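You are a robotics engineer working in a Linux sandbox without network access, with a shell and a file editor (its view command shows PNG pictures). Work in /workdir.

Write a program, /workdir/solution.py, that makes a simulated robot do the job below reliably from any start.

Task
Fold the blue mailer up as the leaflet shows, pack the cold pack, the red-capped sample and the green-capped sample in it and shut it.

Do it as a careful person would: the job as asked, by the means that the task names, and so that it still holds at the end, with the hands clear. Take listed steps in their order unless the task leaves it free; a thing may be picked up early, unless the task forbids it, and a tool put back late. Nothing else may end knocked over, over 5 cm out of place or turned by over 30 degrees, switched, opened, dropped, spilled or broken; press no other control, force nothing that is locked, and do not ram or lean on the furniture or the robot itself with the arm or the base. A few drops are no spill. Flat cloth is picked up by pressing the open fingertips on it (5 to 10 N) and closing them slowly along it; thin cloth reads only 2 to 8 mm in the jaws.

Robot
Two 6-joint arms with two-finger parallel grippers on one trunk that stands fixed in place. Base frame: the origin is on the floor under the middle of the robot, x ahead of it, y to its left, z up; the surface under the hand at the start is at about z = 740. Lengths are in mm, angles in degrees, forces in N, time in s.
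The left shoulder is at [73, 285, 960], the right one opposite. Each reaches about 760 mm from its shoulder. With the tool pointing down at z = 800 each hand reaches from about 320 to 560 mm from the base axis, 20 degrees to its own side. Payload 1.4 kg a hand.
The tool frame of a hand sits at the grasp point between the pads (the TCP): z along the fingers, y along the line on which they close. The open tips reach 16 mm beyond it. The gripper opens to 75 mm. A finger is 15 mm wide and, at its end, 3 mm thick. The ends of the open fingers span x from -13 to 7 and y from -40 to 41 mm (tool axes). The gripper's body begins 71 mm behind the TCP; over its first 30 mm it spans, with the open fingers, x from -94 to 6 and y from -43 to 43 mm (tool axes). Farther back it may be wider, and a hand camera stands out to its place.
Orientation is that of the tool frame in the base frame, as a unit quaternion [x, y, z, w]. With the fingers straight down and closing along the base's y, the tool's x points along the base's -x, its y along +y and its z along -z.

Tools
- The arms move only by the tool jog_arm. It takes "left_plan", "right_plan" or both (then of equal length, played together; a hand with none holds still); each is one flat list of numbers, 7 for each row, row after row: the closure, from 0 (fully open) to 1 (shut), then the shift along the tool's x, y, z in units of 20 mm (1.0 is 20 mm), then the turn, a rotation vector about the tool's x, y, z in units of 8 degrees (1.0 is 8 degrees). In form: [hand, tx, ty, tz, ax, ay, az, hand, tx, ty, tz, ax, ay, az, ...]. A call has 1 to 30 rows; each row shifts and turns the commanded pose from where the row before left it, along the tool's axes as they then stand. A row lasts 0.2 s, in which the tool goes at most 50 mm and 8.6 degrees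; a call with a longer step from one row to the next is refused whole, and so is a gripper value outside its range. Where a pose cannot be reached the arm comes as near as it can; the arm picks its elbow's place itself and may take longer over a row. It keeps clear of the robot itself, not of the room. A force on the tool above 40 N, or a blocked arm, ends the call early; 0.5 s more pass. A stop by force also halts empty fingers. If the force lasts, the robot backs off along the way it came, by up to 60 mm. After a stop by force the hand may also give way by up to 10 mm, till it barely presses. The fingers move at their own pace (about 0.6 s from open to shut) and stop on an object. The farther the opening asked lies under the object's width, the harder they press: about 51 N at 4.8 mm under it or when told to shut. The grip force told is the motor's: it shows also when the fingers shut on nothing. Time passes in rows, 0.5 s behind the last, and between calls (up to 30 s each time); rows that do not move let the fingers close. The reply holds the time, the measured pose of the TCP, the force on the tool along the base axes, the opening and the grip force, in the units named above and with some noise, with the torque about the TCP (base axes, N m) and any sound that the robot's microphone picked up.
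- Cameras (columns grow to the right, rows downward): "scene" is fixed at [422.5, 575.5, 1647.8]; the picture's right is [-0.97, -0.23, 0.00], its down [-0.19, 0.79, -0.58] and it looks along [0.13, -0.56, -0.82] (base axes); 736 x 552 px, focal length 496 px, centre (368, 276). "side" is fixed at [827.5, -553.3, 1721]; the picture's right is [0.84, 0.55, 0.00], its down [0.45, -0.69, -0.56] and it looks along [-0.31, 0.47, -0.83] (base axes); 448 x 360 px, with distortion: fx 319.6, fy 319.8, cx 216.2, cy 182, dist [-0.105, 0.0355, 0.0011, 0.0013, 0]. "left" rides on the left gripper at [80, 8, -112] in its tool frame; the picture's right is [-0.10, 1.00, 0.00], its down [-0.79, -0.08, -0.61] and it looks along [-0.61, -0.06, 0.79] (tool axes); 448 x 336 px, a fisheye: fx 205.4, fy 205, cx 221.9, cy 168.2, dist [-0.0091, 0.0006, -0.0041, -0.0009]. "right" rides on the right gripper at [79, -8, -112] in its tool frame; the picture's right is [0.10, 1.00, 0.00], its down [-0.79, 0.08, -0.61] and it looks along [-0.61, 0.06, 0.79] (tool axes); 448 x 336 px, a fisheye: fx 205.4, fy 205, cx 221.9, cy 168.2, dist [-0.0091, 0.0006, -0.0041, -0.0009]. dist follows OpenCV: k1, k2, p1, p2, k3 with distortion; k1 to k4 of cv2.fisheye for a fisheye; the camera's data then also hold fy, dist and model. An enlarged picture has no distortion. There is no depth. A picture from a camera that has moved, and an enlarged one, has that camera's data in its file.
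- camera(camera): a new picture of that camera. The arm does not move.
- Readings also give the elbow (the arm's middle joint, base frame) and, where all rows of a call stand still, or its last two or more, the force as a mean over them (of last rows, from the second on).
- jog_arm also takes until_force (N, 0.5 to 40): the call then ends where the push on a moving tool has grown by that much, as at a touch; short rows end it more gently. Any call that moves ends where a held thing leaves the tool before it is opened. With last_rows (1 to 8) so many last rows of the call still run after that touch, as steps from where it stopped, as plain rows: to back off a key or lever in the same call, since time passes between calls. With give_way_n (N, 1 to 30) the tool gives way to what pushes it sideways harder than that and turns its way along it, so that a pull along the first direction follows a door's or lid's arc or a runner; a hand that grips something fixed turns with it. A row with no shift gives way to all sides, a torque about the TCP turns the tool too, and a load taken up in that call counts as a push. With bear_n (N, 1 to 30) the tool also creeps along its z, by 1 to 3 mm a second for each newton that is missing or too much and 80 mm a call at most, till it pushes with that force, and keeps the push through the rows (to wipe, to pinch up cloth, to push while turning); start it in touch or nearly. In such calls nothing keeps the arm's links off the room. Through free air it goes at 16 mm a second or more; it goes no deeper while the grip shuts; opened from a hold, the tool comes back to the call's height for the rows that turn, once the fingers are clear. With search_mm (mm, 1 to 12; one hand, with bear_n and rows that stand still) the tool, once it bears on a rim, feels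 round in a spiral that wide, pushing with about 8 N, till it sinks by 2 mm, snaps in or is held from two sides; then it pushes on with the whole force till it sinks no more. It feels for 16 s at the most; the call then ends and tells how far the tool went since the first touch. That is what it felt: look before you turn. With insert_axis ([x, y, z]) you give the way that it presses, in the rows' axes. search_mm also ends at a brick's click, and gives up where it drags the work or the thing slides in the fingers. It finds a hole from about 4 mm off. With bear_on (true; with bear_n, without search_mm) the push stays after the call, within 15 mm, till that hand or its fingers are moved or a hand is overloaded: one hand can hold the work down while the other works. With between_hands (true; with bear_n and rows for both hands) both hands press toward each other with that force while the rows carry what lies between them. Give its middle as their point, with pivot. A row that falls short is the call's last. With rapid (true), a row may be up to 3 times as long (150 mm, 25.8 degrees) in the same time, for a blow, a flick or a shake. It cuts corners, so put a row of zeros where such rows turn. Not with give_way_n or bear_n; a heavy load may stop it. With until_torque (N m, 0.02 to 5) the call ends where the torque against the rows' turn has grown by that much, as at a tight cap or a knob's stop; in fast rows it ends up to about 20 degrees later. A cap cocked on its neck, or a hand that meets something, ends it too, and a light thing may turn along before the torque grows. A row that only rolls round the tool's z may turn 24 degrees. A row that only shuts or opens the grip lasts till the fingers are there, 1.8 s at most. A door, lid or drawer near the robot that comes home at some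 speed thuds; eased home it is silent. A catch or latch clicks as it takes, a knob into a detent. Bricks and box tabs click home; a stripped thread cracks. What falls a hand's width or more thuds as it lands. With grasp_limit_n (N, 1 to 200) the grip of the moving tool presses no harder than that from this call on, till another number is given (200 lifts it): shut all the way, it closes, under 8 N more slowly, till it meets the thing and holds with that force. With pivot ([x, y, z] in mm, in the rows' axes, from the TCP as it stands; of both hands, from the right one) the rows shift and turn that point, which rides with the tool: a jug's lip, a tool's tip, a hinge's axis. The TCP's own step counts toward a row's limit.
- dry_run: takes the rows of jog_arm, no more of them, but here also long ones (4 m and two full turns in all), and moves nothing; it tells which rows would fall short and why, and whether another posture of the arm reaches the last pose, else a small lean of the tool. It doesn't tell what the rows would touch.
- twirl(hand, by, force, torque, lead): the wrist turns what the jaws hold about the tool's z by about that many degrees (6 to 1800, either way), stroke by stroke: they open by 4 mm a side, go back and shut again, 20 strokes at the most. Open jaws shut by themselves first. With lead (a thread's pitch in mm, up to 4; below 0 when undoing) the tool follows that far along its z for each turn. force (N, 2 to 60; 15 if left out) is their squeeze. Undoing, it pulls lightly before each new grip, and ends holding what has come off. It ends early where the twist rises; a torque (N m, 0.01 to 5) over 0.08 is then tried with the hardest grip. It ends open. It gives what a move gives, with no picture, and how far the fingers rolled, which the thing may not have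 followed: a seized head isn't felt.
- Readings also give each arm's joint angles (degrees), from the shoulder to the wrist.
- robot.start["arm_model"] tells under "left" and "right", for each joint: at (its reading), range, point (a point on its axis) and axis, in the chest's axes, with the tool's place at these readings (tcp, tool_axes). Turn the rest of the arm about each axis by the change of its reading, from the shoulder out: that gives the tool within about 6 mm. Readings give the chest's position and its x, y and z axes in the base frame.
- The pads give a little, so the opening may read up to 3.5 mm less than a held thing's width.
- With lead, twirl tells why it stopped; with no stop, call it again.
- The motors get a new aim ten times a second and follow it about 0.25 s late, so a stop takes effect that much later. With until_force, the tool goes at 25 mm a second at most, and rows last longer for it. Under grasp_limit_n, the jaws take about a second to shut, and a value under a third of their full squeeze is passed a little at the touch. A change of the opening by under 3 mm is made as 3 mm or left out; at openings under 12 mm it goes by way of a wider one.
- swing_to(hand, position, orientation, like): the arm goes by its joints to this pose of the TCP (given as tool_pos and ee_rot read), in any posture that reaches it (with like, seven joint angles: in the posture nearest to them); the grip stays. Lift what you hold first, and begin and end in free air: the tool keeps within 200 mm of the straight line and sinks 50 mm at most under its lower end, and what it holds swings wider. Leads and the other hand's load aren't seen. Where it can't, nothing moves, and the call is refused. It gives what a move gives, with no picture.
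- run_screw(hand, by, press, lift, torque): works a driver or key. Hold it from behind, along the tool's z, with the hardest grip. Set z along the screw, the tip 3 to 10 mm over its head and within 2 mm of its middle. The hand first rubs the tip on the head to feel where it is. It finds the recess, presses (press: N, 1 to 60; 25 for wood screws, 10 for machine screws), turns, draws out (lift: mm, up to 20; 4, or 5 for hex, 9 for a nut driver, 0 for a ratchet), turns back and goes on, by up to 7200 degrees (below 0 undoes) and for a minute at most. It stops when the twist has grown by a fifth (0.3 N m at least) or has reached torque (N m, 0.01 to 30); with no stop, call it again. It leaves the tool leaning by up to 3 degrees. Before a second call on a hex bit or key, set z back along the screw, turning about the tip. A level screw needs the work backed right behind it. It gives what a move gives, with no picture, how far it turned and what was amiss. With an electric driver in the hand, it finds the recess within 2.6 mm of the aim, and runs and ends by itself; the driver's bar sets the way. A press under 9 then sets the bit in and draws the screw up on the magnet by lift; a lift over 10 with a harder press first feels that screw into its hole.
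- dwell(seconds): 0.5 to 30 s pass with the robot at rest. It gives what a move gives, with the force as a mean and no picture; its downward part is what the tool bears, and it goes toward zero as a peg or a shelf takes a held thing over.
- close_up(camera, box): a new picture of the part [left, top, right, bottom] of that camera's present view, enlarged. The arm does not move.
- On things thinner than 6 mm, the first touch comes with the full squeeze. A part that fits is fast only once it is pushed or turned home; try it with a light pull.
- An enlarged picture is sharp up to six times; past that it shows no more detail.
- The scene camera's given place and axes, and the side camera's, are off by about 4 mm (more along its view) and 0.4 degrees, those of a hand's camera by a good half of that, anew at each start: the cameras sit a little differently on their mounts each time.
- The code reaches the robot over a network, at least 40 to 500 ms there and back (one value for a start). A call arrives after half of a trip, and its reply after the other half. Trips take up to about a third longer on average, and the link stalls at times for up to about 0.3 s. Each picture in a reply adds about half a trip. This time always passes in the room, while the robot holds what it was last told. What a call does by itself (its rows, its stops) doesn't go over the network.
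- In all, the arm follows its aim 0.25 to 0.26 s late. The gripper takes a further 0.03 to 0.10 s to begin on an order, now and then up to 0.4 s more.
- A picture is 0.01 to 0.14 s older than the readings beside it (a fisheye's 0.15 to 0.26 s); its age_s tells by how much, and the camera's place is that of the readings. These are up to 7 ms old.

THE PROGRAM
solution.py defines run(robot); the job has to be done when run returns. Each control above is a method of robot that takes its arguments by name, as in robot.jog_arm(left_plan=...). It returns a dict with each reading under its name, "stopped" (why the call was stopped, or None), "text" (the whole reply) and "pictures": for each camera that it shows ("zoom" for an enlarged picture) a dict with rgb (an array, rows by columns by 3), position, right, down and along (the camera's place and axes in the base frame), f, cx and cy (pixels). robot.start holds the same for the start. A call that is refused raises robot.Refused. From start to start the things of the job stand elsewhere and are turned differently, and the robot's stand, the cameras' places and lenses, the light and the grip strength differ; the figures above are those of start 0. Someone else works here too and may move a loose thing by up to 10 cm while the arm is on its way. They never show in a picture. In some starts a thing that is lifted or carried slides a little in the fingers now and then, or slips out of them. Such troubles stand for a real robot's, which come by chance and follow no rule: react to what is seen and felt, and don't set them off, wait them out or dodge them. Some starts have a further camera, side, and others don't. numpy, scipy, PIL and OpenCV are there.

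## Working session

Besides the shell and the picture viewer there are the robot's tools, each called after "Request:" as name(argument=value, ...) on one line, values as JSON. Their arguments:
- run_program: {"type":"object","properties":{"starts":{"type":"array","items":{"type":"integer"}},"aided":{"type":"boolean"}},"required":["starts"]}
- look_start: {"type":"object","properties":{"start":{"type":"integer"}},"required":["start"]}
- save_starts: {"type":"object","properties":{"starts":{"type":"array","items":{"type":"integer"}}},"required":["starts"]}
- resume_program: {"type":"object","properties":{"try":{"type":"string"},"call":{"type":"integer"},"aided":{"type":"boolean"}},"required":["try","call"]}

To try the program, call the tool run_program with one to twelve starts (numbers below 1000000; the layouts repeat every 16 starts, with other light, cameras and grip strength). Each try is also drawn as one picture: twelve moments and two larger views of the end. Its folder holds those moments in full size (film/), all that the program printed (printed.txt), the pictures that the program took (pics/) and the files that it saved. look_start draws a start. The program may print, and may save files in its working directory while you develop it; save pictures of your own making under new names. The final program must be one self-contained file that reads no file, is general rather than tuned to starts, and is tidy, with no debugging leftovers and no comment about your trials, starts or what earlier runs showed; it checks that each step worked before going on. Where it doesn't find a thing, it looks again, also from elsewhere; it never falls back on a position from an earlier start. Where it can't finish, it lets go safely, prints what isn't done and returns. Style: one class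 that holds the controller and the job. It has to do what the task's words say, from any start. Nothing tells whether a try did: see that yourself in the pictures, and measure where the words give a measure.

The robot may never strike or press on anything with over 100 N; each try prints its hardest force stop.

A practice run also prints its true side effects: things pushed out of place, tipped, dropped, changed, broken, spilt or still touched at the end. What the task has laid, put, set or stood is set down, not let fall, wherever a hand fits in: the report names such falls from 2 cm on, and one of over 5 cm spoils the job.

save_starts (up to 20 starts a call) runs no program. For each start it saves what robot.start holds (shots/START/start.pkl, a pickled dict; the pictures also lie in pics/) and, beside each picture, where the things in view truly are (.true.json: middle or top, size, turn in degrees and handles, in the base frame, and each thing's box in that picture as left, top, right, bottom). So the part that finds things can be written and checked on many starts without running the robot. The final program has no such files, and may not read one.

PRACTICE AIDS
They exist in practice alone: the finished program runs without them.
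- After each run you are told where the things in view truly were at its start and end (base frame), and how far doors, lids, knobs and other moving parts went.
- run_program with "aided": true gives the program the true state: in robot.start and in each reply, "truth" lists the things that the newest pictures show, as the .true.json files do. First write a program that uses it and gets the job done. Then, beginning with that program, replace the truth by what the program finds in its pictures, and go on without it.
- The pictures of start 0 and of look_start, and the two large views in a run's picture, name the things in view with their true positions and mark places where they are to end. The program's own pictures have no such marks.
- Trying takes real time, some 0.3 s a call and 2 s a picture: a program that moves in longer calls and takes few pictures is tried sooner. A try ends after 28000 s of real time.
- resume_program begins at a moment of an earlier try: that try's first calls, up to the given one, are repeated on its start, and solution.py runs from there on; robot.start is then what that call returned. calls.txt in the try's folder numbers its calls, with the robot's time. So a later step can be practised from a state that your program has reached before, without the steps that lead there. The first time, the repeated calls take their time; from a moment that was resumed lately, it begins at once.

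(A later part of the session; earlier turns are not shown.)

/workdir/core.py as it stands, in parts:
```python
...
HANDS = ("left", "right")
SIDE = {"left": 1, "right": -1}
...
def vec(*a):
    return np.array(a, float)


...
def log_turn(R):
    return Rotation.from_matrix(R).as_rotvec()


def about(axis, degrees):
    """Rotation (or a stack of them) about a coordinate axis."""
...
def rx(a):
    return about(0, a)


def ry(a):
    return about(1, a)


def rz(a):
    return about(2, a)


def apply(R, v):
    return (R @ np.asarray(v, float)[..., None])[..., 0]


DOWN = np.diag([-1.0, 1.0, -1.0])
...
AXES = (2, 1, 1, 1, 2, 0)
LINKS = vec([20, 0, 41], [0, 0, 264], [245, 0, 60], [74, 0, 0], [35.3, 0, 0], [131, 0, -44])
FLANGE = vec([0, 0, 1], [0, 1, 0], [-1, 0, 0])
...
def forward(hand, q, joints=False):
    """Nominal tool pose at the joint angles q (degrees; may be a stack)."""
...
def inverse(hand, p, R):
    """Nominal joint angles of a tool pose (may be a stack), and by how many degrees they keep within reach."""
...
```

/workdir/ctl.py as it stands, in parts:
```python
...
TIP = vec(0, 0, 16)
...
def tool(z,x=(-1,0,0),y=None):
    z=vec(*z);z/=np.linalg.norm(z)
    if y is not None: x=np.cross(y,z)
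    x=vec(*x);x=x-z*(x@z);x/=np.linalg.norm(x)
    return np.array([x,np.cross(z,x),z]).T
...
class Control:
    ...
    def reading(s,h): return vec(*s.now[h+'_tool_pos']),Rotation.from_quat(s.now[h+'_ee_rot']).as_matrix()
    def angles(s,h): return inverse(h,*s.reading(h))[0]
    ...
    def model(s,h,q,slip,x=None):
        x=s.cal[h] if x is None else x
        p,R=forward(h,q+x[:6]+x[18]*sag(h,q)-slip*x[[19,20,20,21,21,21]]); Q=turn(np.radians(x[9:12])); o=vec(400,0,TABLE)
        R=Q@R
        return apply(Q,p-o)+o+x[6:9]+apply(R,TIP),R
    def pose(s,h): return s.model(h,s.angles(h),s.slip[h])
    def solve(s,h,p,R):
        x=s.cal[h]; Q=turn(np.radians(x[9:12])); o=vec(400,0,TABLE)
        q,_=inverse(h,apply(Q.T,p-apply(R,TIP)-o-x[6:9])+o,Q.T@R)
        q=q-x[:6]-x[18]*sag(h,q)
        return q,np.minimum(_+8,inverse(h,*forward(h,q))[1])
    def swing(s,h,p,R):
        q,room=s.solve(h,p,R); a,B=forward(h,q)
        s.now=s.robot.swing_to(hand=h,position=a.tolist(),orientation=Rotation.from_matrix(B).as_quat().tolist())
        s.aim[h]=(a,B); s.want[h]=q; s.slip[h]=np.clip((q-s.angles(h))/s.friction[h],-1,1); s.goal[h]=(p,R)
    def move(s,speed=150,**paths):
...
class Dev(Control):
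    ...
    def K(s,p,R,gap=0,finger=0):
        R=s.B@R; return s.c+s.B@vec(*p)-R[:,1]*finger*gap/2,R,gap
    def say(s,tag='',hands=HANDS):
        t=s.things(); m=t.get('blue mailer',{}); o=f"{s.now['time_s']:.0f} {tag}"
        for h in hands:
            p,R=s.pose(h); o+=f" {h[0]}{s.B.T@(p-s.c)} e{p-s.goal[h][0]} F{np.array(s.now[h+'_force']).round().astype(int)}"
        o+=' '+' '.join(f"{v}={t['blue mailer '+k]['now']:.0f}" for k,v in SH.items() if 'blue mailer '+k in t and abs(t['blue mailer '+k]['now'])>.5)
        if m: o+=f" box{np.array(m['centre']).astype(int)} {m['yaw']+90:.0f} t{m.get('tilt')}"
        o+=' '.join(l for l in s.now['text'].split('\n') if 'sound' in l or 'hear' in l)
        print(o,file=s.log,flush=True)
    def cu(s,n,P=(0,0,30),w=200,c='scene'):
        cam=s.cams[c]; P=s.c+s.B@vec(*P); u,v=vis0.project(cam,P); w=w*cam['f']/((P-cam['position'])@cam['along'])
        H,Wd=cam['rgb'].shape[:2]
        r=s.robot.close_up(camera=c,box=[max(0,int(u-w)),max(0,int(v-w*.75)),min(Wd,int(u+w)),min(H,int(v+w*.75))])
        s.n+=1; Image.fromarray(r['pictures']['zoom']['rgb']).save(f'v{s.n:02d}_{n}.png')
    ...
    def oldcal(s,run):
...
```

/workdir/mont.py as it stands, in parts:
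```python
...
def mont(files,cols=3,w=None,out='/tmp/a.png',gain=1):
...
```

```bash
cd /workdir; cat core.py ctl.py vis0.py solution.py
```

```text
import cv2
import numpy as np
from scipy.optimize import least_squares
from scipy.spatial.transform import Rotation

HANDS = ("left", "right")
SIDE = {"left": 1, "right": -1}
TABLE = 740.0


def vec(*a):
    return np.array(a, float)


def turn(v):
    """Rotation matrix of a rotation vector in radians."""
    return cv2.Rodrigues(np.asarray(v, float))[0]


def log_turn(R):
    return Rotation.from_matrix(R).as_rotvec()


def about(axis, degrees):
    """Rotation (or a stack of them) about a coordinate axis."""
    a = np.radians(degrees)
    c, s = np.cos(a), np.sin(a)
    i, j = (axis + 1) % 3, (axis + 2) % 3
    R = np.zeros(np.shape(a) + (3, 3))
    R[..., axis, axis] = 1
    R[..., i, i] = R[..., j, j] = c
    R[..., j, i], R[..., i, j] = s, -s
    return R


def rx(a):
    return about(0, a)


def ry(a):
    return about(1, a)


def rz(a):
    return about(2, a)


def apply(R, v):
    return (R @ np.asarray(v, float)[..., None])[..., 0]


DOWN = np.diag([-1.0, 1.0, -1.0])

# Arm: joint axes and links with the upper arm upright and the forearm and the tool pointing ahead.
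AXES = (2, 1, 1, 1, 2, 0)
LINKS = vec([20, 0, 41], [0, 0, 264], [245, 0, 60], [74, 0, 0], [35.3, 0, 0], [131, 0, -44])
FLANGE = vec([0, 0, 1], [0, 1, 0], [-1, 0, 0])
LOW, HIGH = vec(-148, -88, -88, -88, -88, -118), vec(148, 118, 85, 88, 88, 118)


def forward(hand, q, joints=False):
    """Nominal tool pose at the joint angles q (degrees; may be a stack)."""
    p, R, places = vec(60, 300 * SIDE[hand], 919), np.eye(3), []
    for i in range(6):
        R = R @ about(AXES[i], q[..., i])
        p = p + R @ LINKS[i]
        places.append(p)
    return (p, R @ FLANGE, places) if joints else (p, R @ FLANGE)


def inverse(hand, p, R):
    """Nominal joint angles of a tool pose (may be a stack), and by how many degrees they keep within reach."""
    w = p - apply(R, (44, 0, 166.3)) - (60, 300 * SIDE[hand], 960)
    yaw = np.degrees(np.arctan2(w[..., 1], w[..., 0]))
    M = rz(-yaw) @ R @ FLANGE.T
    pitch = np.arctan2(-M[..., 2, 0], M[..., 0, 0])
    pitch = np.where(pitch < -2, pitch + 2 * np.pi, pitch)
    sway = np.degrees(np.arcsin(np.clip(M[..., 1, 0], -1, 1)))
    roll = np.degrees(np.arctan2(-M[..., 1, 2], M[..., 1, 1]))
    out, up = np.hypot(w[..., 0], w[..., 1]) - 20 - 74 * np.cos(pitch), w[..., 2] + 74 * np.sin(pitch)
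    fore = np.hypot(245, 60)
    c = (out ** 2 + up ** 2 - 264 ** 2 - fore ** 2) / (2 * 264 * fore)
    bend = np.arccos(np.clip(c, -1, 1))
    shoulder = np.degrees(np.arctan2(out, up) - np.arctan2(fore * np.sin(bend), 264 + fore * np.cos(bend)))
    elbow = np.degrees(bend - np.arctan2(245, 60))
    q = np.stack([yaw, shoulder, elbow, np.degrees(pitch) - shoulder - elbow, sway, roll], -1)
    room = np.minimum(np.minimum(q - LOW, HIGH - q).min(-1), np.where(c < 1, np.degrees(bend) - 12, -12 - 500 * (c - 1)))
    return q, room
from core import *
import vis0, pickle, os, sys
from PIL import Image
np.set_printoptions(precision=1, suppress=True, linewidth=200)
TIP = vec(0, 0, 16)
class Trouble(Exception): pass
def frame(cam): return np.array([cam['right'],cam['down'],cam['along']]).T
def tool(z,x=(-1,0,0),y=None):
    z=vec(*z);z/=np.linalg.norm(z)
    if y is not None: x=np.cross(y,z)
    x=vec(*x);x=x-z*(x@z);x/=np.linalg.norm(x)
    return np.array([x,np.cross(z,x),z]).T
def sag(hand,q):
    p,R,pl=forward(hand,q,True)
    g=np.zeros(q.shape); c=p+apply(R,(-40,0,-90)); yaw=rz(q[...,0])
    ax=yaw[...,:,1]
    g[...,3]=np.sum(np.cross(c-pl[2],(0,0,-1))*ax,-1)/150
    g[...,4]=np.sum(np.cross(c-pl[3],(0,0,-1))*(yaw@ry(q[...,1:4].sum(-1)))[...,:,2],-1)/150
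    return g
class Control:
    def __init__(s,robot):
        s.robot=robot; s.now=robot.start
        s.cal={h:np.zeros(22) for h in HANDS}
        s.friction={h:vec(.22,.9,.55,.5,.5,.45) for h in HANDS}; s.bias={h:np.zeros(6) for h in HANDS}
        s.want={};s.slip={};s.aim={};s.gap={};s.goal={}
        if 'left_tool_pos' in s.now:
          for h in HANDS: s.resync(h); s.gap[h]=75.
    def reading(s,h): return vec(*s.now[h+'_tool_pos']),Rotation.from_quat(s.now[h+'_ee_rot']).as_matrix()
    def angles(s,h): return inverse(h,*s.reading(h))[0]
    def resync(s,h):
        s.aim[h]=s.reading(h); s.want[h]=s.angles(h); s.slip[h]=np.zeros(6); s.goal[h]=s.model(h,s.want[h],s.slip[h])
    def model(s,h,q,slip,x=None):
        x=s.cal[h] if x is None else x
        p,R=forward(h,q+x[:6]+x[18]*sag(h,q)-slip*x[[19,20,20,21,21,21]]); Q=turn(np.radians(x[9:12])); o=vec(400,0,TABLE)
        R=Q@R
        return apply(Q,p-o)+o+x[6:9]+apply(R,TIP),R
    def pose(s,h): return s.model(h,s.angles(h),s.slip[h])
    def solve(s,h,p,R):
        x=s.cal[h]; Q=turn(np.radians(x[9:12])); o=vec(400,0,TABLE)
        q,_=inverse(h,apply(Q.T,p-apply(R,TIP)-o-x[6:9])+o,Q.T@R)
        q=q-x[:6]-x[18]*sag(h,q)
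        return q,np.minimum(_+8,inverse(h,*forward(h,q))[1])
    def swing(s,h,p,R):
        q,room=s.solve(h,p,R); a,B=forward(h,q)
        s.now=s.robot.swing_to(hand=h,position=a.tolist(),orientation=Rotation.from_matrix(B).as_quat().tolist())
        s.aim[h]=(a,B); s.want[h]=q; s.slip[h]=np.clip((q-s.angles(h))/s.friction[h],-1,1); s.goal[h]=(p,R)
    def move(s,speed=150,**paths):
        "paths: per hand a list of (tip, R, gap)"
        dense={h:[] for h in paths}; last={h:(*s.goal[h],s.gap[h]) for h in paths}
        for k in range(max(map(len,paths.values()))):
            nxt={h:v[min(k,len(v)-1)] for h,v in paths.items()}
            w={h:log_turn(last[h][1].T@nxt[h][1]) for h in paths}
            n=max(1,*(int(np.ceil(max(np.linalg.norm(nxt[h][0]-last[h][0])/(speed*.2),np.degrees(np.linalg.norm(w[h]))/min(6,speed/8))-1e-6)) for h in paths))
            for h in paths:
                a,b=last[h],nxt[h]
                dense[h]+=[(a[0]+(b[0]-a[0])*t,a[1]@turn(w[h]*t),a[2]+(b[2]-a[2])*t) for t in np.arange(1,n+1)/n]
            last=nxt
        plans={};states={}
        for h,v in dense.items():
            q,room=s.solve(h,np.array([k[0] for k in v]),np.array([k[1] for k in v]))
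            if room.min()<1: raise Trouble(f'{h} hand out of reach {room.min():.0f} {v[room.argmin()][0]} {q[room.argmin()]}')
            want,slip,(p,R)=s.want[h],s.slip[h],s.aim[h]; plans[h]=[]; states[h]=[]
            for qk,k in zip(q,v):
                slip=np.clip(slip+(qk-want)/.15,-1,1); want=qk
                a,B=forward(h,np.clip(qk+slip*(s.friction[h]+s.cal[h][[19,20,20,21,21,21]])+s.bias[h],LOW,HIGH))
                d=R.T@(a-p); w=log_turn(R.T@B)
                d*=min(1,49/(np.linalg.norm(d)+1e-9)); w*=min(1,np.radians(8.5)/(np.linalg.norm(w)+1e-9))
                plans[h].append([1-k[2]/75,*(d/20),*(np.degrees(w)/8)]); p,R=p+R@d,R@turn(w)
                states[h].append((want,slip,(p,R),k))
        n=len(plans[h]); size=int(np.ceil(n/np.ceil(n/30)))
        for i in range(0,n,size):
            s.now=s.robot.jog_arm(**{h+'_plan':[float(x) for r in v[i:i+size] for x in r] for h,v in plans.items()})
            for h in plans:
                s.want[h],s.slip[h],s.aim[h],k=states[h][min(i+size,n)-1]; s.goal[h]=k[:2]; s.gap[h]=k[2]
            if s.now['stopped']:
                for h in plans: s.resync(h)
                raise Trouble('stopped: '+str(s.now['stopped']))
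    def fit_arm(s,h,q,slip,pos,Rc,mp,mR):
        def res(x):
            p,R=s.model(h,q,slip,x); Rt=Rc@(turn(np.radians(x[15:18]))@mR).T; pt=pos+apply(Rt,TIP-mp-x[12:15])
            return np.r_[((pt-p)/.6).ravel(),(np.degrees(log_turn(Rt@R.transpose(0,2,1)))/.15).ravel(),(x-x0)/sd]
        x0=np.r_[np.zeros(18),.6,.18,.05,.08]; sd=np.r_[[3]*6,[6]*3,[1]*3,[4]*3,[.3]*3,.4,.06,.04,.04]
        r=least_squares(res,x0,loss='soft_l1',f_scale=2); s.cal[h]=r.x
        return r.fun[:len(q)*3].reshape(-1,3).std(0)*.6
SH={'right front ear':'rfe','left front ear':'lfe','right back ear':'rbe','left back ear':'lbe','front wall':'F','back wall':'B','left outer wall':'lo','right outer wall':'ro','left wall top':'lt','right wall top':'rt','left inner wall':'li','right inner wall':'ri','lid':'lid','tuck flap':'tuck','left lid wing':'lw','right lid wing':'rw'}
class Dev(Control):
    def __init__(s,robot,load=None):
        super().__init__(robot); s.n=0; s.log=open('log.txt','w')
        s.cams=dict(robot.start['pictures'])
        if load: s.__dict__.update(pickle.load(open(load,'rb')))
        else: s.box()
    def save(s,name):
        pickle.dump({k:v for k,v in s.__dict__.items() if k not in('robot','log','n')},open(name+'.pkl','wb')); print('saved',name,'t',s.now['time_s'])
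    def things(s): return {x['name']:x for x in s.now.get('truth',[])}
    def box(s):
        m=s.things().get('blue mailer')
        if m: s.c=vec(m['centre'][0],m['centre'][1],740); s.B=rz(m['yaw']+90)
    def K(s,p,R,gap=0,finger=0):
        R=s.B@R; return s.c+s.B@vec(*p)-R[:,1]*finger*gap/2,R,gap
    def say(s,tag='',hands=HANDS):
        t=s.things(); m=t.get('blue mailer',{}); o=f"{s.now['time_s']:.0f} {tag}"
        for h in hands:
            p,R=s.pose(h); o+=f" {h[0]}{s.B.T@(p-s.c)} e{p-s.goal[h][0]} F{np.array(s.now[h+'_force']).round().astype(int)}"
        o+=' '+' '.join(f"{v}={t['blue mailer '+k]['now']:.0f}" for k,v in SH.items() if 'blue mailer '+k in t and abs(t['blue mailer '+k]['now'])>.5)
        if m: o+=f" box{np.array(m['centre']).astype(int)} {m['yaw']+90:.0f} t{m.get('tilt')}"
        o+=' '.join(l for l in s.now['text'].split('\n') if 'sound' in l or 'hear' in l)
        print(o,file=s.log,flush=True)
    def cu(s,n,P=(0,0,30),w=200,c='scene'):
        cam=s.cams[c]; P=s.c+s.B@vec(*P); u,v=vis0.project(cam,P); w=w*cam['f']/((P-cam['position'])@cam['along'])
        H,Wd=cam['rgb'].shape[:2]
        r=s.robot.close_up(camera=c,box=[max(0,int(u-w)),max(0,int(v-w*.75)),min(Wd,int(u+w)),min(H,int(v+w*.75))])
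        s.n+=1; Image.fromarray(r['pictures']['zoom']['rgb']).save(f'v{s.n:02d}_{n}.png')
    def snap(s,n,c):
        r=s.robot.camera(camera=c); s.n+=1; Image.fromarray(r['pictures'][c]['rgb']).save(f'v{s.n:02d}_{n}.png')
    def oldcal(s,run):
        st,log=pickle.load(open(f'/workdir/runs/{run}.pkl','rb'))
        for h in HANDS:
            D=[]
            for e in log:
                if 'fit' not in e or e['h']!=h: continue
                r=e['r'];p=np.array(r[h+'_tool_pos']);R=Rotation.from_quat(r[h+'_ee_rot']).as_matrix()
                q=inverse(h,p,R)[0]; qc=inverse(h,*e['cmd'])[0]; c=e['pic']
                D.append((q,np.clip((qc-q)/s.friction[h],-1,1),e['fit'][0],e['fit'][1],R.T@(c['position']-p),R.T@frame(c)))
            q,sl,pos,Rc,mp,mR=map(np.array,zip(*D))
            print(h,s.fit_arm(h,q,sl,pos,Rc,mp.mean(0),Rotation.from_matrix(mR).mean().as_matrix()),s.cal[h].round(2).tolist(),file=s.log)
            s.resync(h)
from kin import *
import cv2
from scipy.ndimage import map_coordinates
def project(cam,P,pos=None,Rc=None):
    pos=cam['position'] if pos is None else pos
    Rc=np.array([cam['right'],cam['down'],cam['along']]).T if Rc is None else Rc
    v=(P-pos)@Rc
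    if cam.get('model')=='fisheye':
        r=np.hypot(v[...,0],v[...,1])+1e-9; t=np.arctan2(r,v[...,2]); k=cam['dist']; t2=t*t
        s=t*(1+t2*(k[0]+t2*(k[1]+t2*(k[2]+t2*k[3]))))/r; x,y=v[...,0]*s,v[...,1]*s
    else:
        z=np.maximum(v[...,2],1); x,y=v[...,0]/z,v[...,1]/z
        if cam.get('model')=='radial':
            k=cam['dist']; r=x*x+y*y; s=1+r*(k[0]+r*(k[1]+r*k[4]))
            x,y=x*s+2*k[2]*x*y+k[3]*(r+2*x*x),y*s+k[2]*(r+2*y*y)+2*k[3]*x*y
    return np.stack([cam['cx']+cam['f']*x-.5,cam['cy']+cam.get('fy',cam['f'])*y-.5],-1)
HALF=[(-134.4,11),(-134.4,95.6),None,(-132.8,96),(-130.4,127.6),(-116,152.4),(-69,152.4),None,(-62.8,155),(-62.8,172),None,(-59.2,173),(-56,250),(-44,250),None,(-21,250),(21,250),None,(44,250),(56,250),(59.2,173),None,(62.8,172),(62.8,155),None,(69,152.4),(116,152.4),(130.4,127.6),(131.5,112),None,(142,105.6),(151,119.6),(167,135.6),(189.6,152.4),(226.8,152.4),(248.8,88),None,(257,83.6),(300,83.6),None,(322.4,61),(322.4,0)]
def outline(step=5):
    P=[];N=[]
    for a,b in zip(HALF,HALF[1:]):
        if a is None or b is None: continue
        a=A(*a);b=A(*b);L=np.linalg.norm(b-a);t=(b-a)/L;n=max(1,int(L/step))
        for u in (np.arange(n)+.5)/n:
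            for s in(1,-1):
                P.append([*( (a+(b-a)*u)*[1,s]),0]);N.append([-t[1],t[0]*s,0])
    return np.array(P),np.array(N)
OP,ON=outline()
def fit_flat(cam,c,B,widths=(30,30,22,14,8,4,3,3),dbg=None):
    "camera pose in the box frame"
    im=cv2.GaussianBlur(cam['rgb'].astype('f4'),(0,0),.6); lr=np.log(im+6)
    blue=lr[...,2]-lr[...,0]; red=im[...,0]
    Rc=np.array([cam['right'],cam['down'],cam['along']]).T; u,_,v=np.linalg.svd(Rc); Rc=B.T@u@v; pos=B.T@(cam['position']-c)
    p0,R0=pos.copy(),Rc.copy()
    for w in widths:
        P=OP.copy(); P[:,2]=np.where(((pos-P)*ON).sum(1)>0,0,3)
        uv=project(cam,P,pos,Rc); T=np.cross(ON,[0,0,1]); t=project(cam,P+T,pos,Rc)-uv; n=t[:,::-1]*[1,-1]; n/=np.linalg.norm(n,axis=1)[:,None]
        n*=np.sign(((project(cam,P+ON,pos,Rc)-uv)*n).sum(1))[:,None]
        s=np.arange(-w-6,w+6.1,.5); S=uv[:,None]+s[None,:,None]*n[:,None]
        smp=lambda I:cv2.remap(I,S[...,0].astype('f4'),S[...,1].astype('f4'),cv2.INTER_LINEAR)
        b=smp(blue); r=smp(red); k=np.arange(12,len(s)-12)
        good=(b[:,k-10]>.3)&(b[:,k+6]<.1)&(r[:,k+6]>2*r[:,k-10])
        g=(r[:,k+1]-r[:,k-1])*good/(r[:,k+6]+10)*(1-.3*np.abs(s[k])/w); i=g.argmax(1); ok=g.max(1)>.08
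        j=k[i]; a=np.arange(len(j)); win=j[:,None]+np.arange(-4,5); d=np.maximum(r[a[:,None],win+1]-r[a[:,None],win-1],0)+1e-6
        off=(d*s[win]).sum(1)/d.sum(1)
        tgt=uv+off[:,None]*n
        for it in range(4):
            uv=project(cam,P,pos,Rc); e=((tgt-uv)*n).sum(1)
            J=np.stack([((project(cam,P,pos+dd[:3],rv(dd[3:]/200)@Rc)-uv)*n).sum(1)/.01 for dd in np.eye(6)*.01],1)
            wt=ok/(1+(e/(w/5))**2)**2; H=J.T@(J*wt[:,None]); d=np.linalg.solve(H+np.eye(6)*w*.02,J.T@(wt*e))
            pos=pos+d[:3]; Rc=rv(d[3:]/200)@Rc
    if dbg:
        o=cv2.resize(cam['rgb'][...,::-1],None,fx=2,fy=2)
        for p,k in zip(project(cam,P,pos,Rc),wt): cv2.circle(o,tuple(int(x) for x in p*2+1),1,(0,255,0) if k>.3 else (0,0,255),-1)
        cv2.imwrite(dbg,o)
    return pos,Rc,p0,R0,H,(wt>.3).sum(),np.sqrt((wt*e*e).sum()/wt.sum())
import sys; sys.path.insert(0,'/workdir')
from ctl import *
def run(robot):
    d=Dev(robot); d.oldcal('005_start6'); K=d.K; log=[]
    d.swing('right',vec(330,-330,900),DOWN)
    for P,R in((vec(330,400,740),DOWN),(vec(480,380,740),ry(-30)@rz(60)@DOWN),(vec(300,390,740),rx(-25)@rz(-60)@DOWN)):
        d.swing('left',P+(0,0,100),R); d.move(left=[(P+(0,0,20),R,0)]); d.move(30,left=[(P,R,0)])
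        q0=d.solve('left',P,R)[0]
        J=np.array([(d.model('left',q0+e*.01,0*q0)[0]-d.model('left',q0,0*q0)[0])/np.radians(.01) for e in np.eye(6)])/1000
        for F in((0,0,6),(0,0,14),(5,0,14),(-5,0,14),(0,5,14),(0,-5,14),(0,0,22),(8,0,22),(-8,0,22),(0,8,22),(0,-8,22),(0,0,14),(0,0,5)):
            dq=-np.degrees(J@vec(*F)/vec(80,80,80,15,12,12))
            p,Q=d.model('left',q0+dq,0*q0); d.move(60,left=[(p,Q,0)]); d.now=robot.dwell(seconds=.6)
            log.append((F,J,d.angles('left'),inverse('left',*d.aim['left'])[0],d.slip['left'],d.now['left_force'],d.now['left_ft_torque'],d.pose('left')[0]-P))
        d.move(left=[(P,R,0),(P+(0,0,80),R,0)])
    d.swing('left',vec(330,330,900),DOWN)
    def dry(h,p,R):
        a,B=d.aim[h]; return robot.dry_run(**{h+'_plan':[1,*map(float,B.T@(p-R@TIP-a)/20),*map(float,np.degrees(log_turn(B.T@R))/8)]})['text']
    keep=[]
    import re
    for y,z,tilt,yaw in [(y,z,t,w) for y in(0,-150) for z in(745,800) for t,w in((0,90),(20,90),(45,90),(0,0),(30,0),(60,90))]:
        R=ry(-tilt)@rz(yaw)@DOWN
        d.swing('right',vec(430,y,860),R); d.move(right=[(vec(430,y,z+30),R,0)])
        t=dry('right',vec(130,y,z+30),R); m=re.search(r'short by ([\d.]+)',t)
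        if m: keep.append((R,vec(130+float(m[1]),y,z+30),t))
        d.move(right=[(vec(430,y,860),R,0)])
    pickle.dump((log,keep,d.cal),open('log.pkl','wb'))
```

View /workdir/start0/pics/000_scene.png

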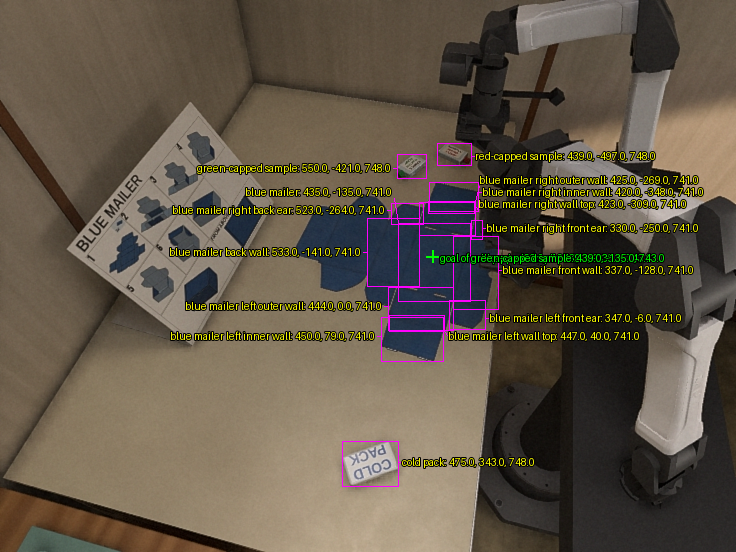

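```bash
cd /workdir; ls runs pics; cat shots/6/pics/000_scene.true.json | head -c 3500; cat mont.py
```

```text
pics:

runs:
002_start1
003_start1
004_start6
005_start0
005_start0.pkl
005_start6
005_start6.pkl
006_start6
007_start6
008_start6
009_start6
010_start6
011_start6
012_start6
{"time_s": 0.0, "things": [{"name": "blue mailer", "centre": [399.0, 61.0, 741.0], "size": [196.0, 123.0, 3.0], "yaw": -90.0, "tilt": 0, "foot_top_z": [740.0, 743.0], "box": [373, 235, 442, 304]}, {"name": "cold pack", "centre": [406.0, 515.0, 748.0], "size": [90.0, 52.0, 16.0], "yaw": 102.0, "tilt": 0, "foot_top_z": [740.0, 756.0], "box": [352, 435, 388, 494]}, {"name": "blue mailer inside", "top": [403.0, 61.0, 743.0], "size": [152.0, 96.0], "yaw": -90.0}, {"name": "red-capped sample", "centre": [334.0, -288.0, 748.0], "size": [88.0, 46.0, 17.0], "yaw": -31.0, "tilt": 0, "foot_top_z": [740.0, 757.0], "box": [434, 168, 451, 178]}, {"name": "green-capped sample", "centre": [502.0, -273.0, 748.0], "size": [88.0, 46.0, 17.0], "yaw": -165.0, "tilt": 0, "foot_top_z": [740.0, 757.0], "box": [367, 167, 402, 182]}, {"name": "blue mailer left front ear", "centre": [302.0, 184.0, 741.0], "handles": [[306.0, 206.0, 741.0]], "moves": "turns", "axis": [1.0, 0.0, 0.0], "pivot": [300.0, 156.0, 741.0], "now": -0.0, "shut_open": [90.0, 0.0], "box": [433, 303, 470, 329]}, {"name": "blue mailer right front ear", "centre": [302.0, -62.0, 741.0], "handles": [[306.0, -83.0, 741.0]], "moves": "turns", "axis": [-1.0, 0.0, 0.0], "pivot": [300.0, -34.0, 741.0], "now": -0.0, "shut_open": [90.0, 0.0], "box": [443, 226, 473, 245]}, {"name": "blue mailer front wall", "centre": [301.0, 61.0, 741.0], "moves": "turns", "axis": [0.0, 1.0, 0.0], "pivot": [337.0, 61.0, 741.0], "now": 0.0, "shut_open": [90.0, 0.0], "box": [434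, 242, 474, 308]}, {"name": "blue mailer left outer wall", "centre": [399.0, 196.0, 741.0], "moves": "turns", "axis": [1.0, 0.0, 0.0], "pivot": [399.0, 159.0, 741.0], "now": 0.0, "shut_open": [90.0, 0.0], "box": [366, 296, 434, 333]}, {"name": "blue mailer left wall top", "centre": [399.0, 236.0, 741.0], "moves": "turns", "axis": [1.0, 0.0, 0.0], "pivot": [399.0, 232.0, 741.0], "now": 0.0, "shut_open": [90.0, 0.0], "box": [368, 324, 429, 334]}, {"name": "blue mailer right outer wall", "centre": [399.0, -74.0, 741.0], "moves": "turns", "axis": [-1.0, 0.0, 0.0], "pivot": [399.0, -37.0, 741.0], "now": 0.0, "shut_open": [90.0, 0.0], "box": [387, 215, 444, 241]}, {"name": "blue mailer right wall top", "centre": [399.0, -114.0, 741.0], "moves": "turns", "axis": [-1.0, 0.0, 0.0], "pivot": [399.0, -110.0, 741.0], "now": 0.0, "shut_open": [90.0, 0.0], "box": [393, 214, 443, 221]}, {"name": "blue mailer left inner wall", "centre": [399.0, 275.0, 741.0], "handles": [[399.0, 304.0, 741.0]], "moves": "turns", "axis": [1.0, 0.0, 0.0], "pivot": [399.0, 239.0, 741.0], "now": 0.0, "shut_open": [90.0, 0.0], "box": [363, 326, 429, 365]}, {"name": "blue mailer right inner wall", "centre": [399.0, -153.0, 741.0], "handles": [[399.0, -181.0, 741.0]], "moves": "turns", "axis": [-1.0, 0.0, 0.0], "pivot": [399.0, -117.0, 741.0], "now": 0.0, "shut_open": [90.0, 0.0], "box": [393, 196, 444, 219]}, {"name": "blue mailer left back ear", "centre": [496.0, 184.0, 741.0], "handles": [[492.0, 206.0, 741.0]], "moves": "turns", "axis": [1.0, 0.0, 0.0], "pivot": [498.0, 156.0, 741.0], "now": 0.0, "shut_open": [90.0, 0.0], "box": [337, 291, 372, 316]}, {"name": "blue mailer back wall", "centre": [497.0, 61.0, 741.0], "moves": "turns", "axis": [0.0, -1.0, 0.0], "pivot": [460.0, 61.0, 741.0], "now": -0.0, "shut_open":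 [90.0, 0.0], "box": [338, 232, 387, 296]}]}import sys
from PIL import Image
def mont(files,cols=3,w=None,out='/tmp/a.png',gain=1):
    ims=[Image.open(f).convert('RGB') for f in files]
    w=w or min(736,1500//cols); h=w*3//4
    W=Image.new('RGB',(w*cols,h*((len(ims)+cols-1)//cols)))
    from PIL import ImageDraw
    for i,im in enumerate(ims):
        im=im.resize((w,h),Image.LANCZOS)
        if gain!=1: im=im.point(lambda v:int(255*(v/255)**(1/gain)))
        ImageDraw.Draw(im).text((3,3),files[i].split('/')[-1][:-4],fill=(255,255,0))
        W.paste(im,((i%cols)*w,(i//cols)*h))
    W.save(out)
if __name__=='__main__':
    mont(sys.argv[3:],int(sys.argv[1]),gain=float(sys.argv[2]))
```

```bash
cd /workdir; cat > id5.py <<'E'
from ctl import *
np.set_printoptions(precision=2)
def jac(h,q):
    p,R=forward(h,q); J=[]
    for e in np.eye(6):
        a,B=forward(h,q+e*.01); J.append(np.r_[(a-p)/1000,log_turn(B@R.T)]/np.radians(.01))
    return np.array(J)
for run in('005_start6','005_start0'):
    st,log=pickle.load(open(f'runs/{run}.pkl','rb'))
    for h in HANDS:
        T=[];D=[]
        for e in log:
            if e['h']!=h: continue
            r=e['r'];p=np.array(r[h+'_tool_pos']);R=Rotation.from_quat(r[h+'_ee_rot']).as_matrix()
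            q=inverse(h,p,R)[0]; qc=inverse(h,*e['cmd'])[0]
            T.append(jac(h,q)@np.r_[r[h+'_force'],r[h+'_ft_torque']]); D.append(np.radians(qc-q))
        T=np.array(T);D=np.array(D)
        print(run,h,len(T),'k',(T*D).sum(0)/(D*D).sum(0),'corr',np.array([np.corrcoef(T[:,i],D[:,i])[0,1] for i in range(6)]),'sdT',T.std(0))
E
python3 id5.py; cat runs/012_start6/calls.txt | tail -5 | cut -c1-300
```

```text
005_start6 left 56 k [-38.24  14.73 -88.88  38.84  -3.19  -5.94] corr [-0.5   0.49 -0.82  0.54 -0.22 -0.35] sdT [0.42 0.43 1.27 0.92 0.15 0.13]
005_start6 right 56 k [ -20.29   18.84 -101.84   58.3    -3.77  -14.07] corr [-0.19  0.63 -0.75  0.6  -0.25 -0.56] sdT [0.38 0.66 1.55 1.17 0.13 0.16]
005_start0 left 56 k [-52.45  30.34 -78.63  85.63  -0.85 -13.47] corr [-0.47  0.68 -0.6   0.59 -0.01 -0.47] sdT [0.44 0.78 1.78 1.45 0.13 0.2 ]
005_start0 right 56 k [-47.45  21.59 -75.15  52.8   -2.23  -7.05] corr [-0.54  0.44 -0.67  0.54 -0.13 -0.44] sdT [0.41 0.63 1.4  1.05 0.16 0.14]
45 62.6 s jog_arm
46 63.9 s dwell
47 65.5 s jog_arm
48 66.8 s dwell
49 68.9 s jog_arm
```

```bash
cd /workdir; cat > solution.py <<'E'
import sys; sys.path.insert(0,'/workdir')
from ctl import *
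def run(robot):
    d=Dev(robot); d.oldcal('005_start6'); K=d.K; log=[]
    d.swing('right',vec(330,-330,900),DOWN)
    for P,R in((vec(330,400,740),DOWN),(vec(480,380,740),ry(-30)@rz(60)@DOWN)):
      try:
        d.swing('left',P+(0,0,100),R); d.move(left=[(P+(0,0,20),R,0)]); d.move(30,left=[(P,R,0)])
        q0=d.solve('left',P,R)[0]
        J=np.array([(d.model('left',q0+e*.01,0*q0)[0]-d.model('left',q0,0*q0)[0])/np.radians(.01) for e in np.eye(6)])/1000
        for F in((0,0,6),(0,0,14),(4,0,14),(-4,0,14),(0,4,14),(0,-4,14),(0,0,22),(7,0,22),(-7,0,22),(0,7,22),(0,-7,22),(0,0,14),(0,0,5)):
            dq=-np.degrees(J@vec(*F)/vec(80,80,80,25,12,12))
            p,Q=d.model('left',q0+dq,0*q0); d.move(60,left=[(p,Q,0)]); d.now=robot.dwell(seconds=.6)
            log.append((F,J,d.angles('left'),inverse('left',*d.aim['left'])[0],d.slip['left'],d.now['left_force'],d.now['left_ft_torque'],d.pose('left')[0]-P))
            pickle.dump(log,open('log.pkl','wb'))
      except Trouble as e: print(e,F)
      d.move(left=[(P,R,0),(P+(0,0,80),R,0)])
E
```

```text
(no output)
```

Request:
run_program(starts=[6], aided=true)

```text
start 6: the program ran to its end; ended at 82 s after 61 calls; force stops 0; side effects: none; picture: runs/013_start6/film.png
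truly, at the start (base frame, mm): blue mailer middle [399.0, 61.0, 741.0], turned -90.0 degrees; cold pack middle [406.0, 515.0, 748.0], turned 102.0 degrees; blue mailer inside top [403.0, 61.0, 743.0], turned -90.0 degrees; red-capped sample middle [334.0, -288.0, 748.0], turned -31.0 degrees; green-capped sample middle [502.0, -273.0, 748.0], turned -165.0 degrees; blue mailer left front ear middle [302.0, 184.0, 741.0], turned to -0.0 degrees (shut 90.0, open 0.0); blue mailer right front ear middle [302.0, -62.0, 741.0], turned to -0.0 degrees (shut 90.0, open 0.0); blue mailer front wall middle [301.0, 61.0, 741.0], turned to 0.0 degrees (shut 90.0, open 0.0); blue mailer left outer wall middle [399.0, 196.0, 741.0], turned to 0.0 degrees (shut 90.0, open 0.0); blue mailer left wall top middle [399.0, 236.0, 741.0], turned to 0.0 degrees (shut 90.0, open 0.0); blue mailer right outer wall middle [399.0, -74.0, 741.0], turned to 0.0 degrees (shut 90.0, open 0.0); blue mailer right wall top middle [399.0, -114.0, 741.0], turned to 0.0 degrees (shut 90.0, open 0.0); blue mailer left inner wall middle [399.0, 275.0, 741.0], turned to 0.0 degrees (shut 90.0, open 0.0); blue mailer right inner wall middle [399.0, -153.0, 741.0], turned to 0.0 degrees (shut 90.0, open 0.0); blue mailer left back ear middle [496.0, 184.0, 741.0], turned to 0.0 degrees (shut 90.0, open 0.0); blue mailer back wall middle [497.0, 61.0, 741.0], turned to -0.0 degrees (shut 90.0, open 0.0)
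truly, at the end (base frame, mm): blue mailer middle [399.0, 61.0, 741.0], turned -90.0 degrees; cold pack middle [406.0, 515.0, 748.0], turned 102.0 degrees; blue mailer inside top [403.0, 61.0, 743.0], turned -90.0 degrees; red-capped sample middle [334.0, -288.0, 748.0], turned -31.0 degrees; green-capped sample middle [502.0, -273.0, 748.0], turned -165.0 degrees; blue mailer left inner wall middle [399.0, 275.0, 741.0], turned to 0.0 degrees (shut 90.0, open 0.0); blue mailer left wall top middle [399.0, 236.0, 741.0], turned to 0.0 degrees (shut 90.0, open 0.0); blue mailer left back ear middle [496.0, 184.0, 741.0], turned to 0.0 degrees (shut 90.0, open 0.0); blue mailer left outer wall middle [399.0, 196.0, 741.0], turned to 0.0 degrees (shut 90.0, open 0.0); blue mailer left lid wing middle [593.0, 176.0, 741.0], turned to 0.0 degrees (shut 90.0, open 0.0); blue mailer right inner wall middle [399.0, -153.0, 741.0], turned to 0.0 degrees (shut 90.0, open 0.0); blue mailer left front ear middle [302.0, 184.0, 741.0], turned to -0.0 degrees (shut 90.0, open 0.0); blue mailer right wall top middle [399.0, -114.0, 741.0], turned to 0.0 degrees (shut 90.0, open 0.0); blue mailer right outer wall middle [399.0, -74.0, 741.0], turned to 0.0 degrees (shut 90.0, open 0.0); blue mailer right front ear middle [302.0, -62.0, 741.0], turned to -0.0 degrees (shut 90.0, open 0.0); blue mailer back wall middle [497.0, 61.0, 741.0], turned to -0.0 degrees (shut 90.0, open 0.0)
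truly, parts that move: blue mailer left front ear turns from 90 (shut) to 0 (open) degrees: -0 at the start, -0 to -0 on the way, -0 at the end; blue mailer right front ear turns from 90 (shut) to 0 (open) degrees: -0 at the start, -0 to -0 on the way, -0 at the end; blue mailer front wall turns from 90 (shut) to 0 (open) degrees: 0 at the start, 0 to 0 on the way, 0 at the end; blue mailer left outer wall turns from 90 (shut) to 0 (open) degrees: 0 at the start, 0 to 0 on the way, 0 at the end; blue mailer left wall top turns from 90 (shut) to 0 (open) degrees: 0 at the start, 0 to 0 on the way, 0 at the end; blue mailer right outer wall turns from 90 (shut) to 0 (open) degrees: 0 at the start, 0 to 0 on the way, 0 at the end; blue mailer right wall top turns from 90 (shut) to 0 (open) degrees: 0 at the start, 0 to 0 on the way, 0 at the end; blue mailer left inner wall turns from 90 (shut) to 0 (open) degrees: 0 at the start, 0 to 0 on the way, 0 at the end
```

```bash
cd /workdir; cat > id6.py <<'E'
from ctl import *
np.set_printoptions(precision=1)
def jac(h,q):
    p,R=forward(h,q); J=[]
    for e in np.eye(6):
        a,B=forward(h,q+e*.01); J.append(np.r_[(a-p)/1000,log_turn(B@R.T)]/np.radians(.01))
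    return np.array(J)
log=pickle.load(open('runs/013_start6/log.pkl','rb'))
T=[];D=[]
for F,J,q,qc,sl,f,t,e in log:
    T.append(-jac('left',q)@np.r_[f,t]); D.append(np.radians(qc-q))
    print(F,np.array(f),e,'dq',qc-q,'tau',T[-1])
T=np.array(T);D=np.array(D)
for i in range(6): print(i,np.polyfit(D[:,i],T[:,i],1),np.corrcoef(T[:,i],D[:,i])[0,1])
E
python3 id6.py
```

```text
(0, 0, 6) [ 0.5 -0.5  8. ] [-2.7  0.1 -1.2] dq [ 0.2  1.9  0.8 -1.  -1.1  0.4] tau [ 0.1  2.2  1.2 -0.2 -0.1  0.1]
(0, 0, 14) [-1.4 -0.4 14.6] [-2.7 -0.1 -1.6] dq [ 0.2  3.1  1.8 -2.  -1.5  0.4] tau [-0.   3.7  1.3 -0.8 -0.3  0. ]
(4, 0, 14) [ 4.1 -0.2 16.1] [-5.1 -0.1 -2. ] dq [0.4 3.7 2.8 1.1 0.4 0.4] tau [0.4 5.1 3.7 0.3 0.  0. ]
(-4, 0, 14) [-4.5 -0.2  5.8] [-2.5 -0.8 -1.4] dq [-0.4  0.8 -0.5 -4.3 -2.4  0.1] tau [-0.5  0.7 -1.  -1.2 -0.3  0.1]
(0, 4, 14) [ 3.   4.5 15.3] [-2.4 -1.3 -1.9] dq [-0.9  3.5  1.9  0.  -4.6 -1.4] tau [-0.9  4.9  3.8  0.4 -0.7 -0.2]
(0, -4, 14) [-1.2 -3.7  6.4] [-3.4  1.1 -1.5] dq [ 0.8  1.2  0.2 -2.6  2.5  1.1] tau [ 0.9  1.4 -0.  -0.7  0.4  0.1]
(0, 0, 22) [ 2.   2.6 21.7] [-2.9 -0.4 -2.4] dq [-0.3  4.6  2.3 -2.4 -1.9 -0.7] tau [-0.5  6.4  4.  -0.2 -0.5 -0.1]
(7, 0, 22) [ 6.5  0.5 23.3] [-8.  -0.4 -3.3] dq [ 0.6  5.5  4.1  2.   0.5 -0.5] tau [ 0.6  7.6  5.7  0.7  0.  -0.1]
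(-7, 0, 22) [-6.   1.5 10.5] [-1.9 -1.  -2.1] dq [-0.7  1.5 -0.4 -6.8 -3.7 -0.5] tau [-1.   1.7 -0.9 -1.7 -0.8 -0.1]
(0, 7, 22) [ 1.6  5.9 21.3] [-4.5 -2.7 -3.1] dq [-1.4  4.6  3.3 -0.9 -7.5 -1.7] tau [-1.4  6.4  4.2  0.  -1.1 -0.2]
(0, -7, 22) [ 0.6 -5.6 13.2] [-3.6  1.7 -2.1] dq [ 1.3  2.3  0.8 -4.1  4.4  1.6] tau [ 1.5  3.4  1.2 -0.7  0.8  0.3]
(0, 0, 14) [1.7 2.2 6.9] [-2.6 -0.5 -1.6] dq [-0.2  1.3  0.8 -1.1 -1.4 -0.5] tau [-0.4  2.3  1.9  0.3 -0.3 -0.1]
(0, 0, 5) [-2.1  0.3 -0.5] [-2.6 -0.6 -0.7] dq [-0.3 -0.3  0.1 -0.6  0.2 -0.3] tau [-0.3 -0.5 -0.9 -0.4 -0.2 -0.1]
(0, 0, 6) [-2.2 -0.7 12.6] [-3.4 -0.5  1.1] dq [0.2 3.3 0.9 1.6 1.8 1. ] tau [0.1 4.3 1.9 0.4 0.6 0.2]
(0, 0, 14) [-4.7 -0.5 20.4] [-4.5 -0.4 -0.5] dq [0.1 5.3 2.4 3.1 4.  1.7] tau [-0.2  6.9  2.8  0.6  0.9  0.3]
(4, 0, 14) [-2.5  0.1 22.7] [-5.3  0.4 -1.4] dq [-0.   5.7  3.4  5.5  5.1  2.2] tau [-0.3  8.3  4.3  1.3  1.1  0.5]
(-4, 0, 14) [-4.9  1.2 11.4] [-5.1 -0.4 -0.2] dq [-0.8  2.9  0.   0.   2.8  0.1] tau [-0.8  3.5  0.9 -0.   0.4  0. ]
(0, 4, 14) [-6.   4.6 22. ] [-4.4 -1.4 -0.8] dq [-1.8  5.3  2.5  4.5  0.6  0.9] tau [-2.4  7.7  3.4  0.9  0.2  0.2]
(0, -4, 14) [-4.5 -4.9 12.6] [-5.5  1.6 -0.8] dq [0.8 3.2 0.7 1.6 7.8 1.9] tau [ 1.6  3.7  0.5 -0.2  1.4  0.3]
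(0, 0, 22) [-5.9  1.8 26.6] [-7.2  0.6 -5. ] dq [-1.   6.8  3.3  5.7  5.9  2.1] tau [-1.3  9.2  4.   1.   0.9  0.4]
(7, 0, 22) [-1.7 -0.1 29. ] [-12.1  -1.2  -8.9] dq [-0.1  7.6  4.7  9.4  7.9  3.2] tau [-0.2 10.7  5.8  1.9  1.5  0.6]
(-7, 0, 22) [-9.5  2.1 18.8] [-5.6 -0.1 -1.6] dq [-1.2  4.4  0.5  0.4  4.8  0.3] tau [-1.6  5.6  1.  -0.2  0.6  0. ]
(0, 7, 22) [-6.4  8.2 28.3] [-10.2  -4.3  -7.2] dq [-2.6  7.   3.9  6.4  0.4  1.4] tau [-3.8 10.1  5.   1.5  0.   0.2]
(0, -7, 22) [-4.  -4.5 21.4] [-6.3  2.7 -2.1] dq [ 1.5  5.4  1.7  3.  12.3  2.7] tau [1.6 7.2 2.8 0.6 1.9 0.4]
(0, 0, 14) [-5.8  2.5 15.1] [-5.5 -0.3 -0.9] dq [-0.7  3.3  1.3  2.1  3.7  0.5] tau [-1.4  4.9  1.6  0.3  0.4  0. ]
(0, 0, 5) [-2.5  1.5  4.7] [-4.4 -0.7  0.9] dq [-0.7  1.  -0.1 -0.1  1.7 -0.2] tau [-0.7  1.5  0.4  0.   0.  -0.1]
0 [72.9 -0.1] 0.9780009023033011
1 [81.1 -0.2] 0.9934878911153059
2 [74.4  0.1] 0.9594561727778678
3 [12.3 -0. ] 0.9498370320995401
4 [ 9.7 -0. ] 0.975083472813115
5 [ 9.9 -0. ] 0.9785476485951293
```

```bash
cd /workdir
cat >> core.py <<'E'


GAIN = vec(80, 80, 80, 10, 10, 10) * 1000 * np.pi / 180


def levers(hand, q, point):
    """Torque at each joint (N mm) for each newton along x, y, z at a point of the tool."""
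    p, R, places, axes = vec(60, 300 * SIDE[hand], 919), np.eye(3), [], []
    for i in range(6):
        R = R @ about(AXES[i], q[..., i])
        places.append(p + 0 * R[..., 0])
        axes.append(R[..., AXES[i]])
        p = p + R @ LINKS[i]
    p = p + apply(R @ FLANGE, point)
    return np.stack([np.cross(a, p - o) for a, o in zip(axes, places)], -2)
E
python3 - <<'E'
import re
s=open('/workdir/ctl.py').read()
s=s.replace("s.want={};s.slip={};s.aim={};s.gap={};s.goal={}","s.want={};s.slip={};s.aim={};s.gap={};s.goal={};s.push={}")
s=s.replace("s.aim[h]=s.reading(h); s.want[h]","s.push[h]=np.zeros(3); s.aim[h]=s.reading(h); s.want[h]")
s=s.replace("s.aim[h]=(a,B); s.want[h]=q;","s.push[h]=np.zeros(3); s.aim[h]=(a,B); s.want[h]=q;")
s=s.replace("last={h:(*s.goal[h],s.gap[h]) for h in paths}","last={h:(*s.goal[h],s.gap[h],s.push[h]) for h in paths}\n        paths={h:[k if len(k)>3 else (*k,np.zeros(3)) for k in v] for h,v in paths.items()}")
s=s.replace("np.linalg.norm(nxt[h][0]-last[h][0])/(speed*.2),","np.linalg.norm(nxt[h][0]-last[h][0])/(speed*.2),np.linalg.norm(nxt[h][3]-last[h][3])/2.5,")
s=s.replace("a[2]+(b[2]-a[2])*t) for t","a[2]+(b[2]-a[2])*t,a[3]+(b[3]-a[3])*t) for t")
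s=s.replace("            want,slip,(p,R)=s.want[h]","            q=q+apply(levers(h,q,TIP),np.array([k[3] for k in v]))/GAIN\n            want,slip,(p,R)=s.want[h]")
s=s.replace("s.gap[h]=k[2]\n","s.gap[h]=k[2]; s.push[h]=k[3]\n")
s=s.replace("""    def K(s,p,R,gap=0,finger=0):
        R=s.B@R; return s.c+s.B@vec(*p)-R[:,1]*finger*gap/2,R,gap""","""    def K(s,p,R,gap=0,finger=0,F=(0,0,0)):
        R=s.B@R; return s.c+s.B@vec(*p)-R[:,1]*finger*gap/2,R,gap,s.B@vec(*F)
    def force(s,h):
        q=s.angles(h); w=1/(s.friction[h]*GAIN); return np.linalg.lstsq(levers(h,q,TIP)*w[:,None],(inverse(h,*s.aim[h])[0]-q)*GAIN*w,rcond=None)[0]""")
s=s.replace("F{np.array(s.now[h+'_force']).round().astype(int)}","F{s.force(h)}")
open('/workdir/ctl.py','w').write(s)
E
cat > solution.py <<'E'
import sys; sys.path.insert(0,'/workdir')
from ctl import *
def run(robot):
    d=Dev(robot); d.oldcal('005_start6'); K=d.K
    RH=tool((0,.15,-1),x=(-1,0,0)); t=20; RL=rx(-t)@DOWN
    d.swing('left',*K((-93,200,100),RL)[:2]); d.swing('right',*K((-93,-40,100),RH)[:2])
    d.move(right=[K((-93,-40,15),RH)],left=[K((-93,165,20),RL,75,1)])
    d.move(30,right=[K((-93,-40,3),RH),K((-93,-40,3),RH,F=(0,0,-16))])
    d.say('hold')
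    try:
      for N in(7,):
        d.move(30,left=[K((-93,160,.7),RL,75,1),K((-93,160,.7),RL,75,1,(0,0,-2))]); d.say('down',['left'])
        d.move(20,left=[K((-93,152.4,.7),RL,75,1,(0,-2,-2)),K((-93,152.4,.7),RL,75,1,(0,-N,-1))],right=[K((-93,-40,3),RH,F=(0,1,-16)),K((-93,-40,3),RH,F=(0,N*.5,-16))]); d.say('push'); d.cu('a',(-93,130,20),80)
        for a in(2,4,6,9,12,16,20,25,30,40,50,60):
            c,s_=np.cos(np.radians(a)),np.sin(np.radians(a)); T=1.5
            d.move(20,left=[K((-93,95+57.4*c,.7+57.4*s_),RL,75,1,(0,-N*c-T*s_,-N*s_+T*c))]); d.say(a,['left'])
            if a in(12,30,60): d.cu(a,(-93,130,20),80)
        d.move(30,left=[K((-93,125,70),RL,75,1),K((-93,200,80),RL,75,1)]); d.say('free'); d.cu('f',(-93,130,20),80)
        for i in range(3): d.now=robot.dwell(seconds=5); d.say('wait',[])
    except Trouble as e: print(e)
E
cat > last.sh <<'E'
#!/bin/bash
r=$(ls -d /workdir/runs/[0-9]*_start*/ | tail -1); echo $r; grep -v '^left \[\|^right \[' $r/log.txt | sed 's/\[ */[/g; s/  */ /g'
if [ -n "$1" ]; then python3 /workdir/mont.py $1 1.5 $r/v*.png; fi
E
chmod +x last.sh
```

```text
(no output)
```

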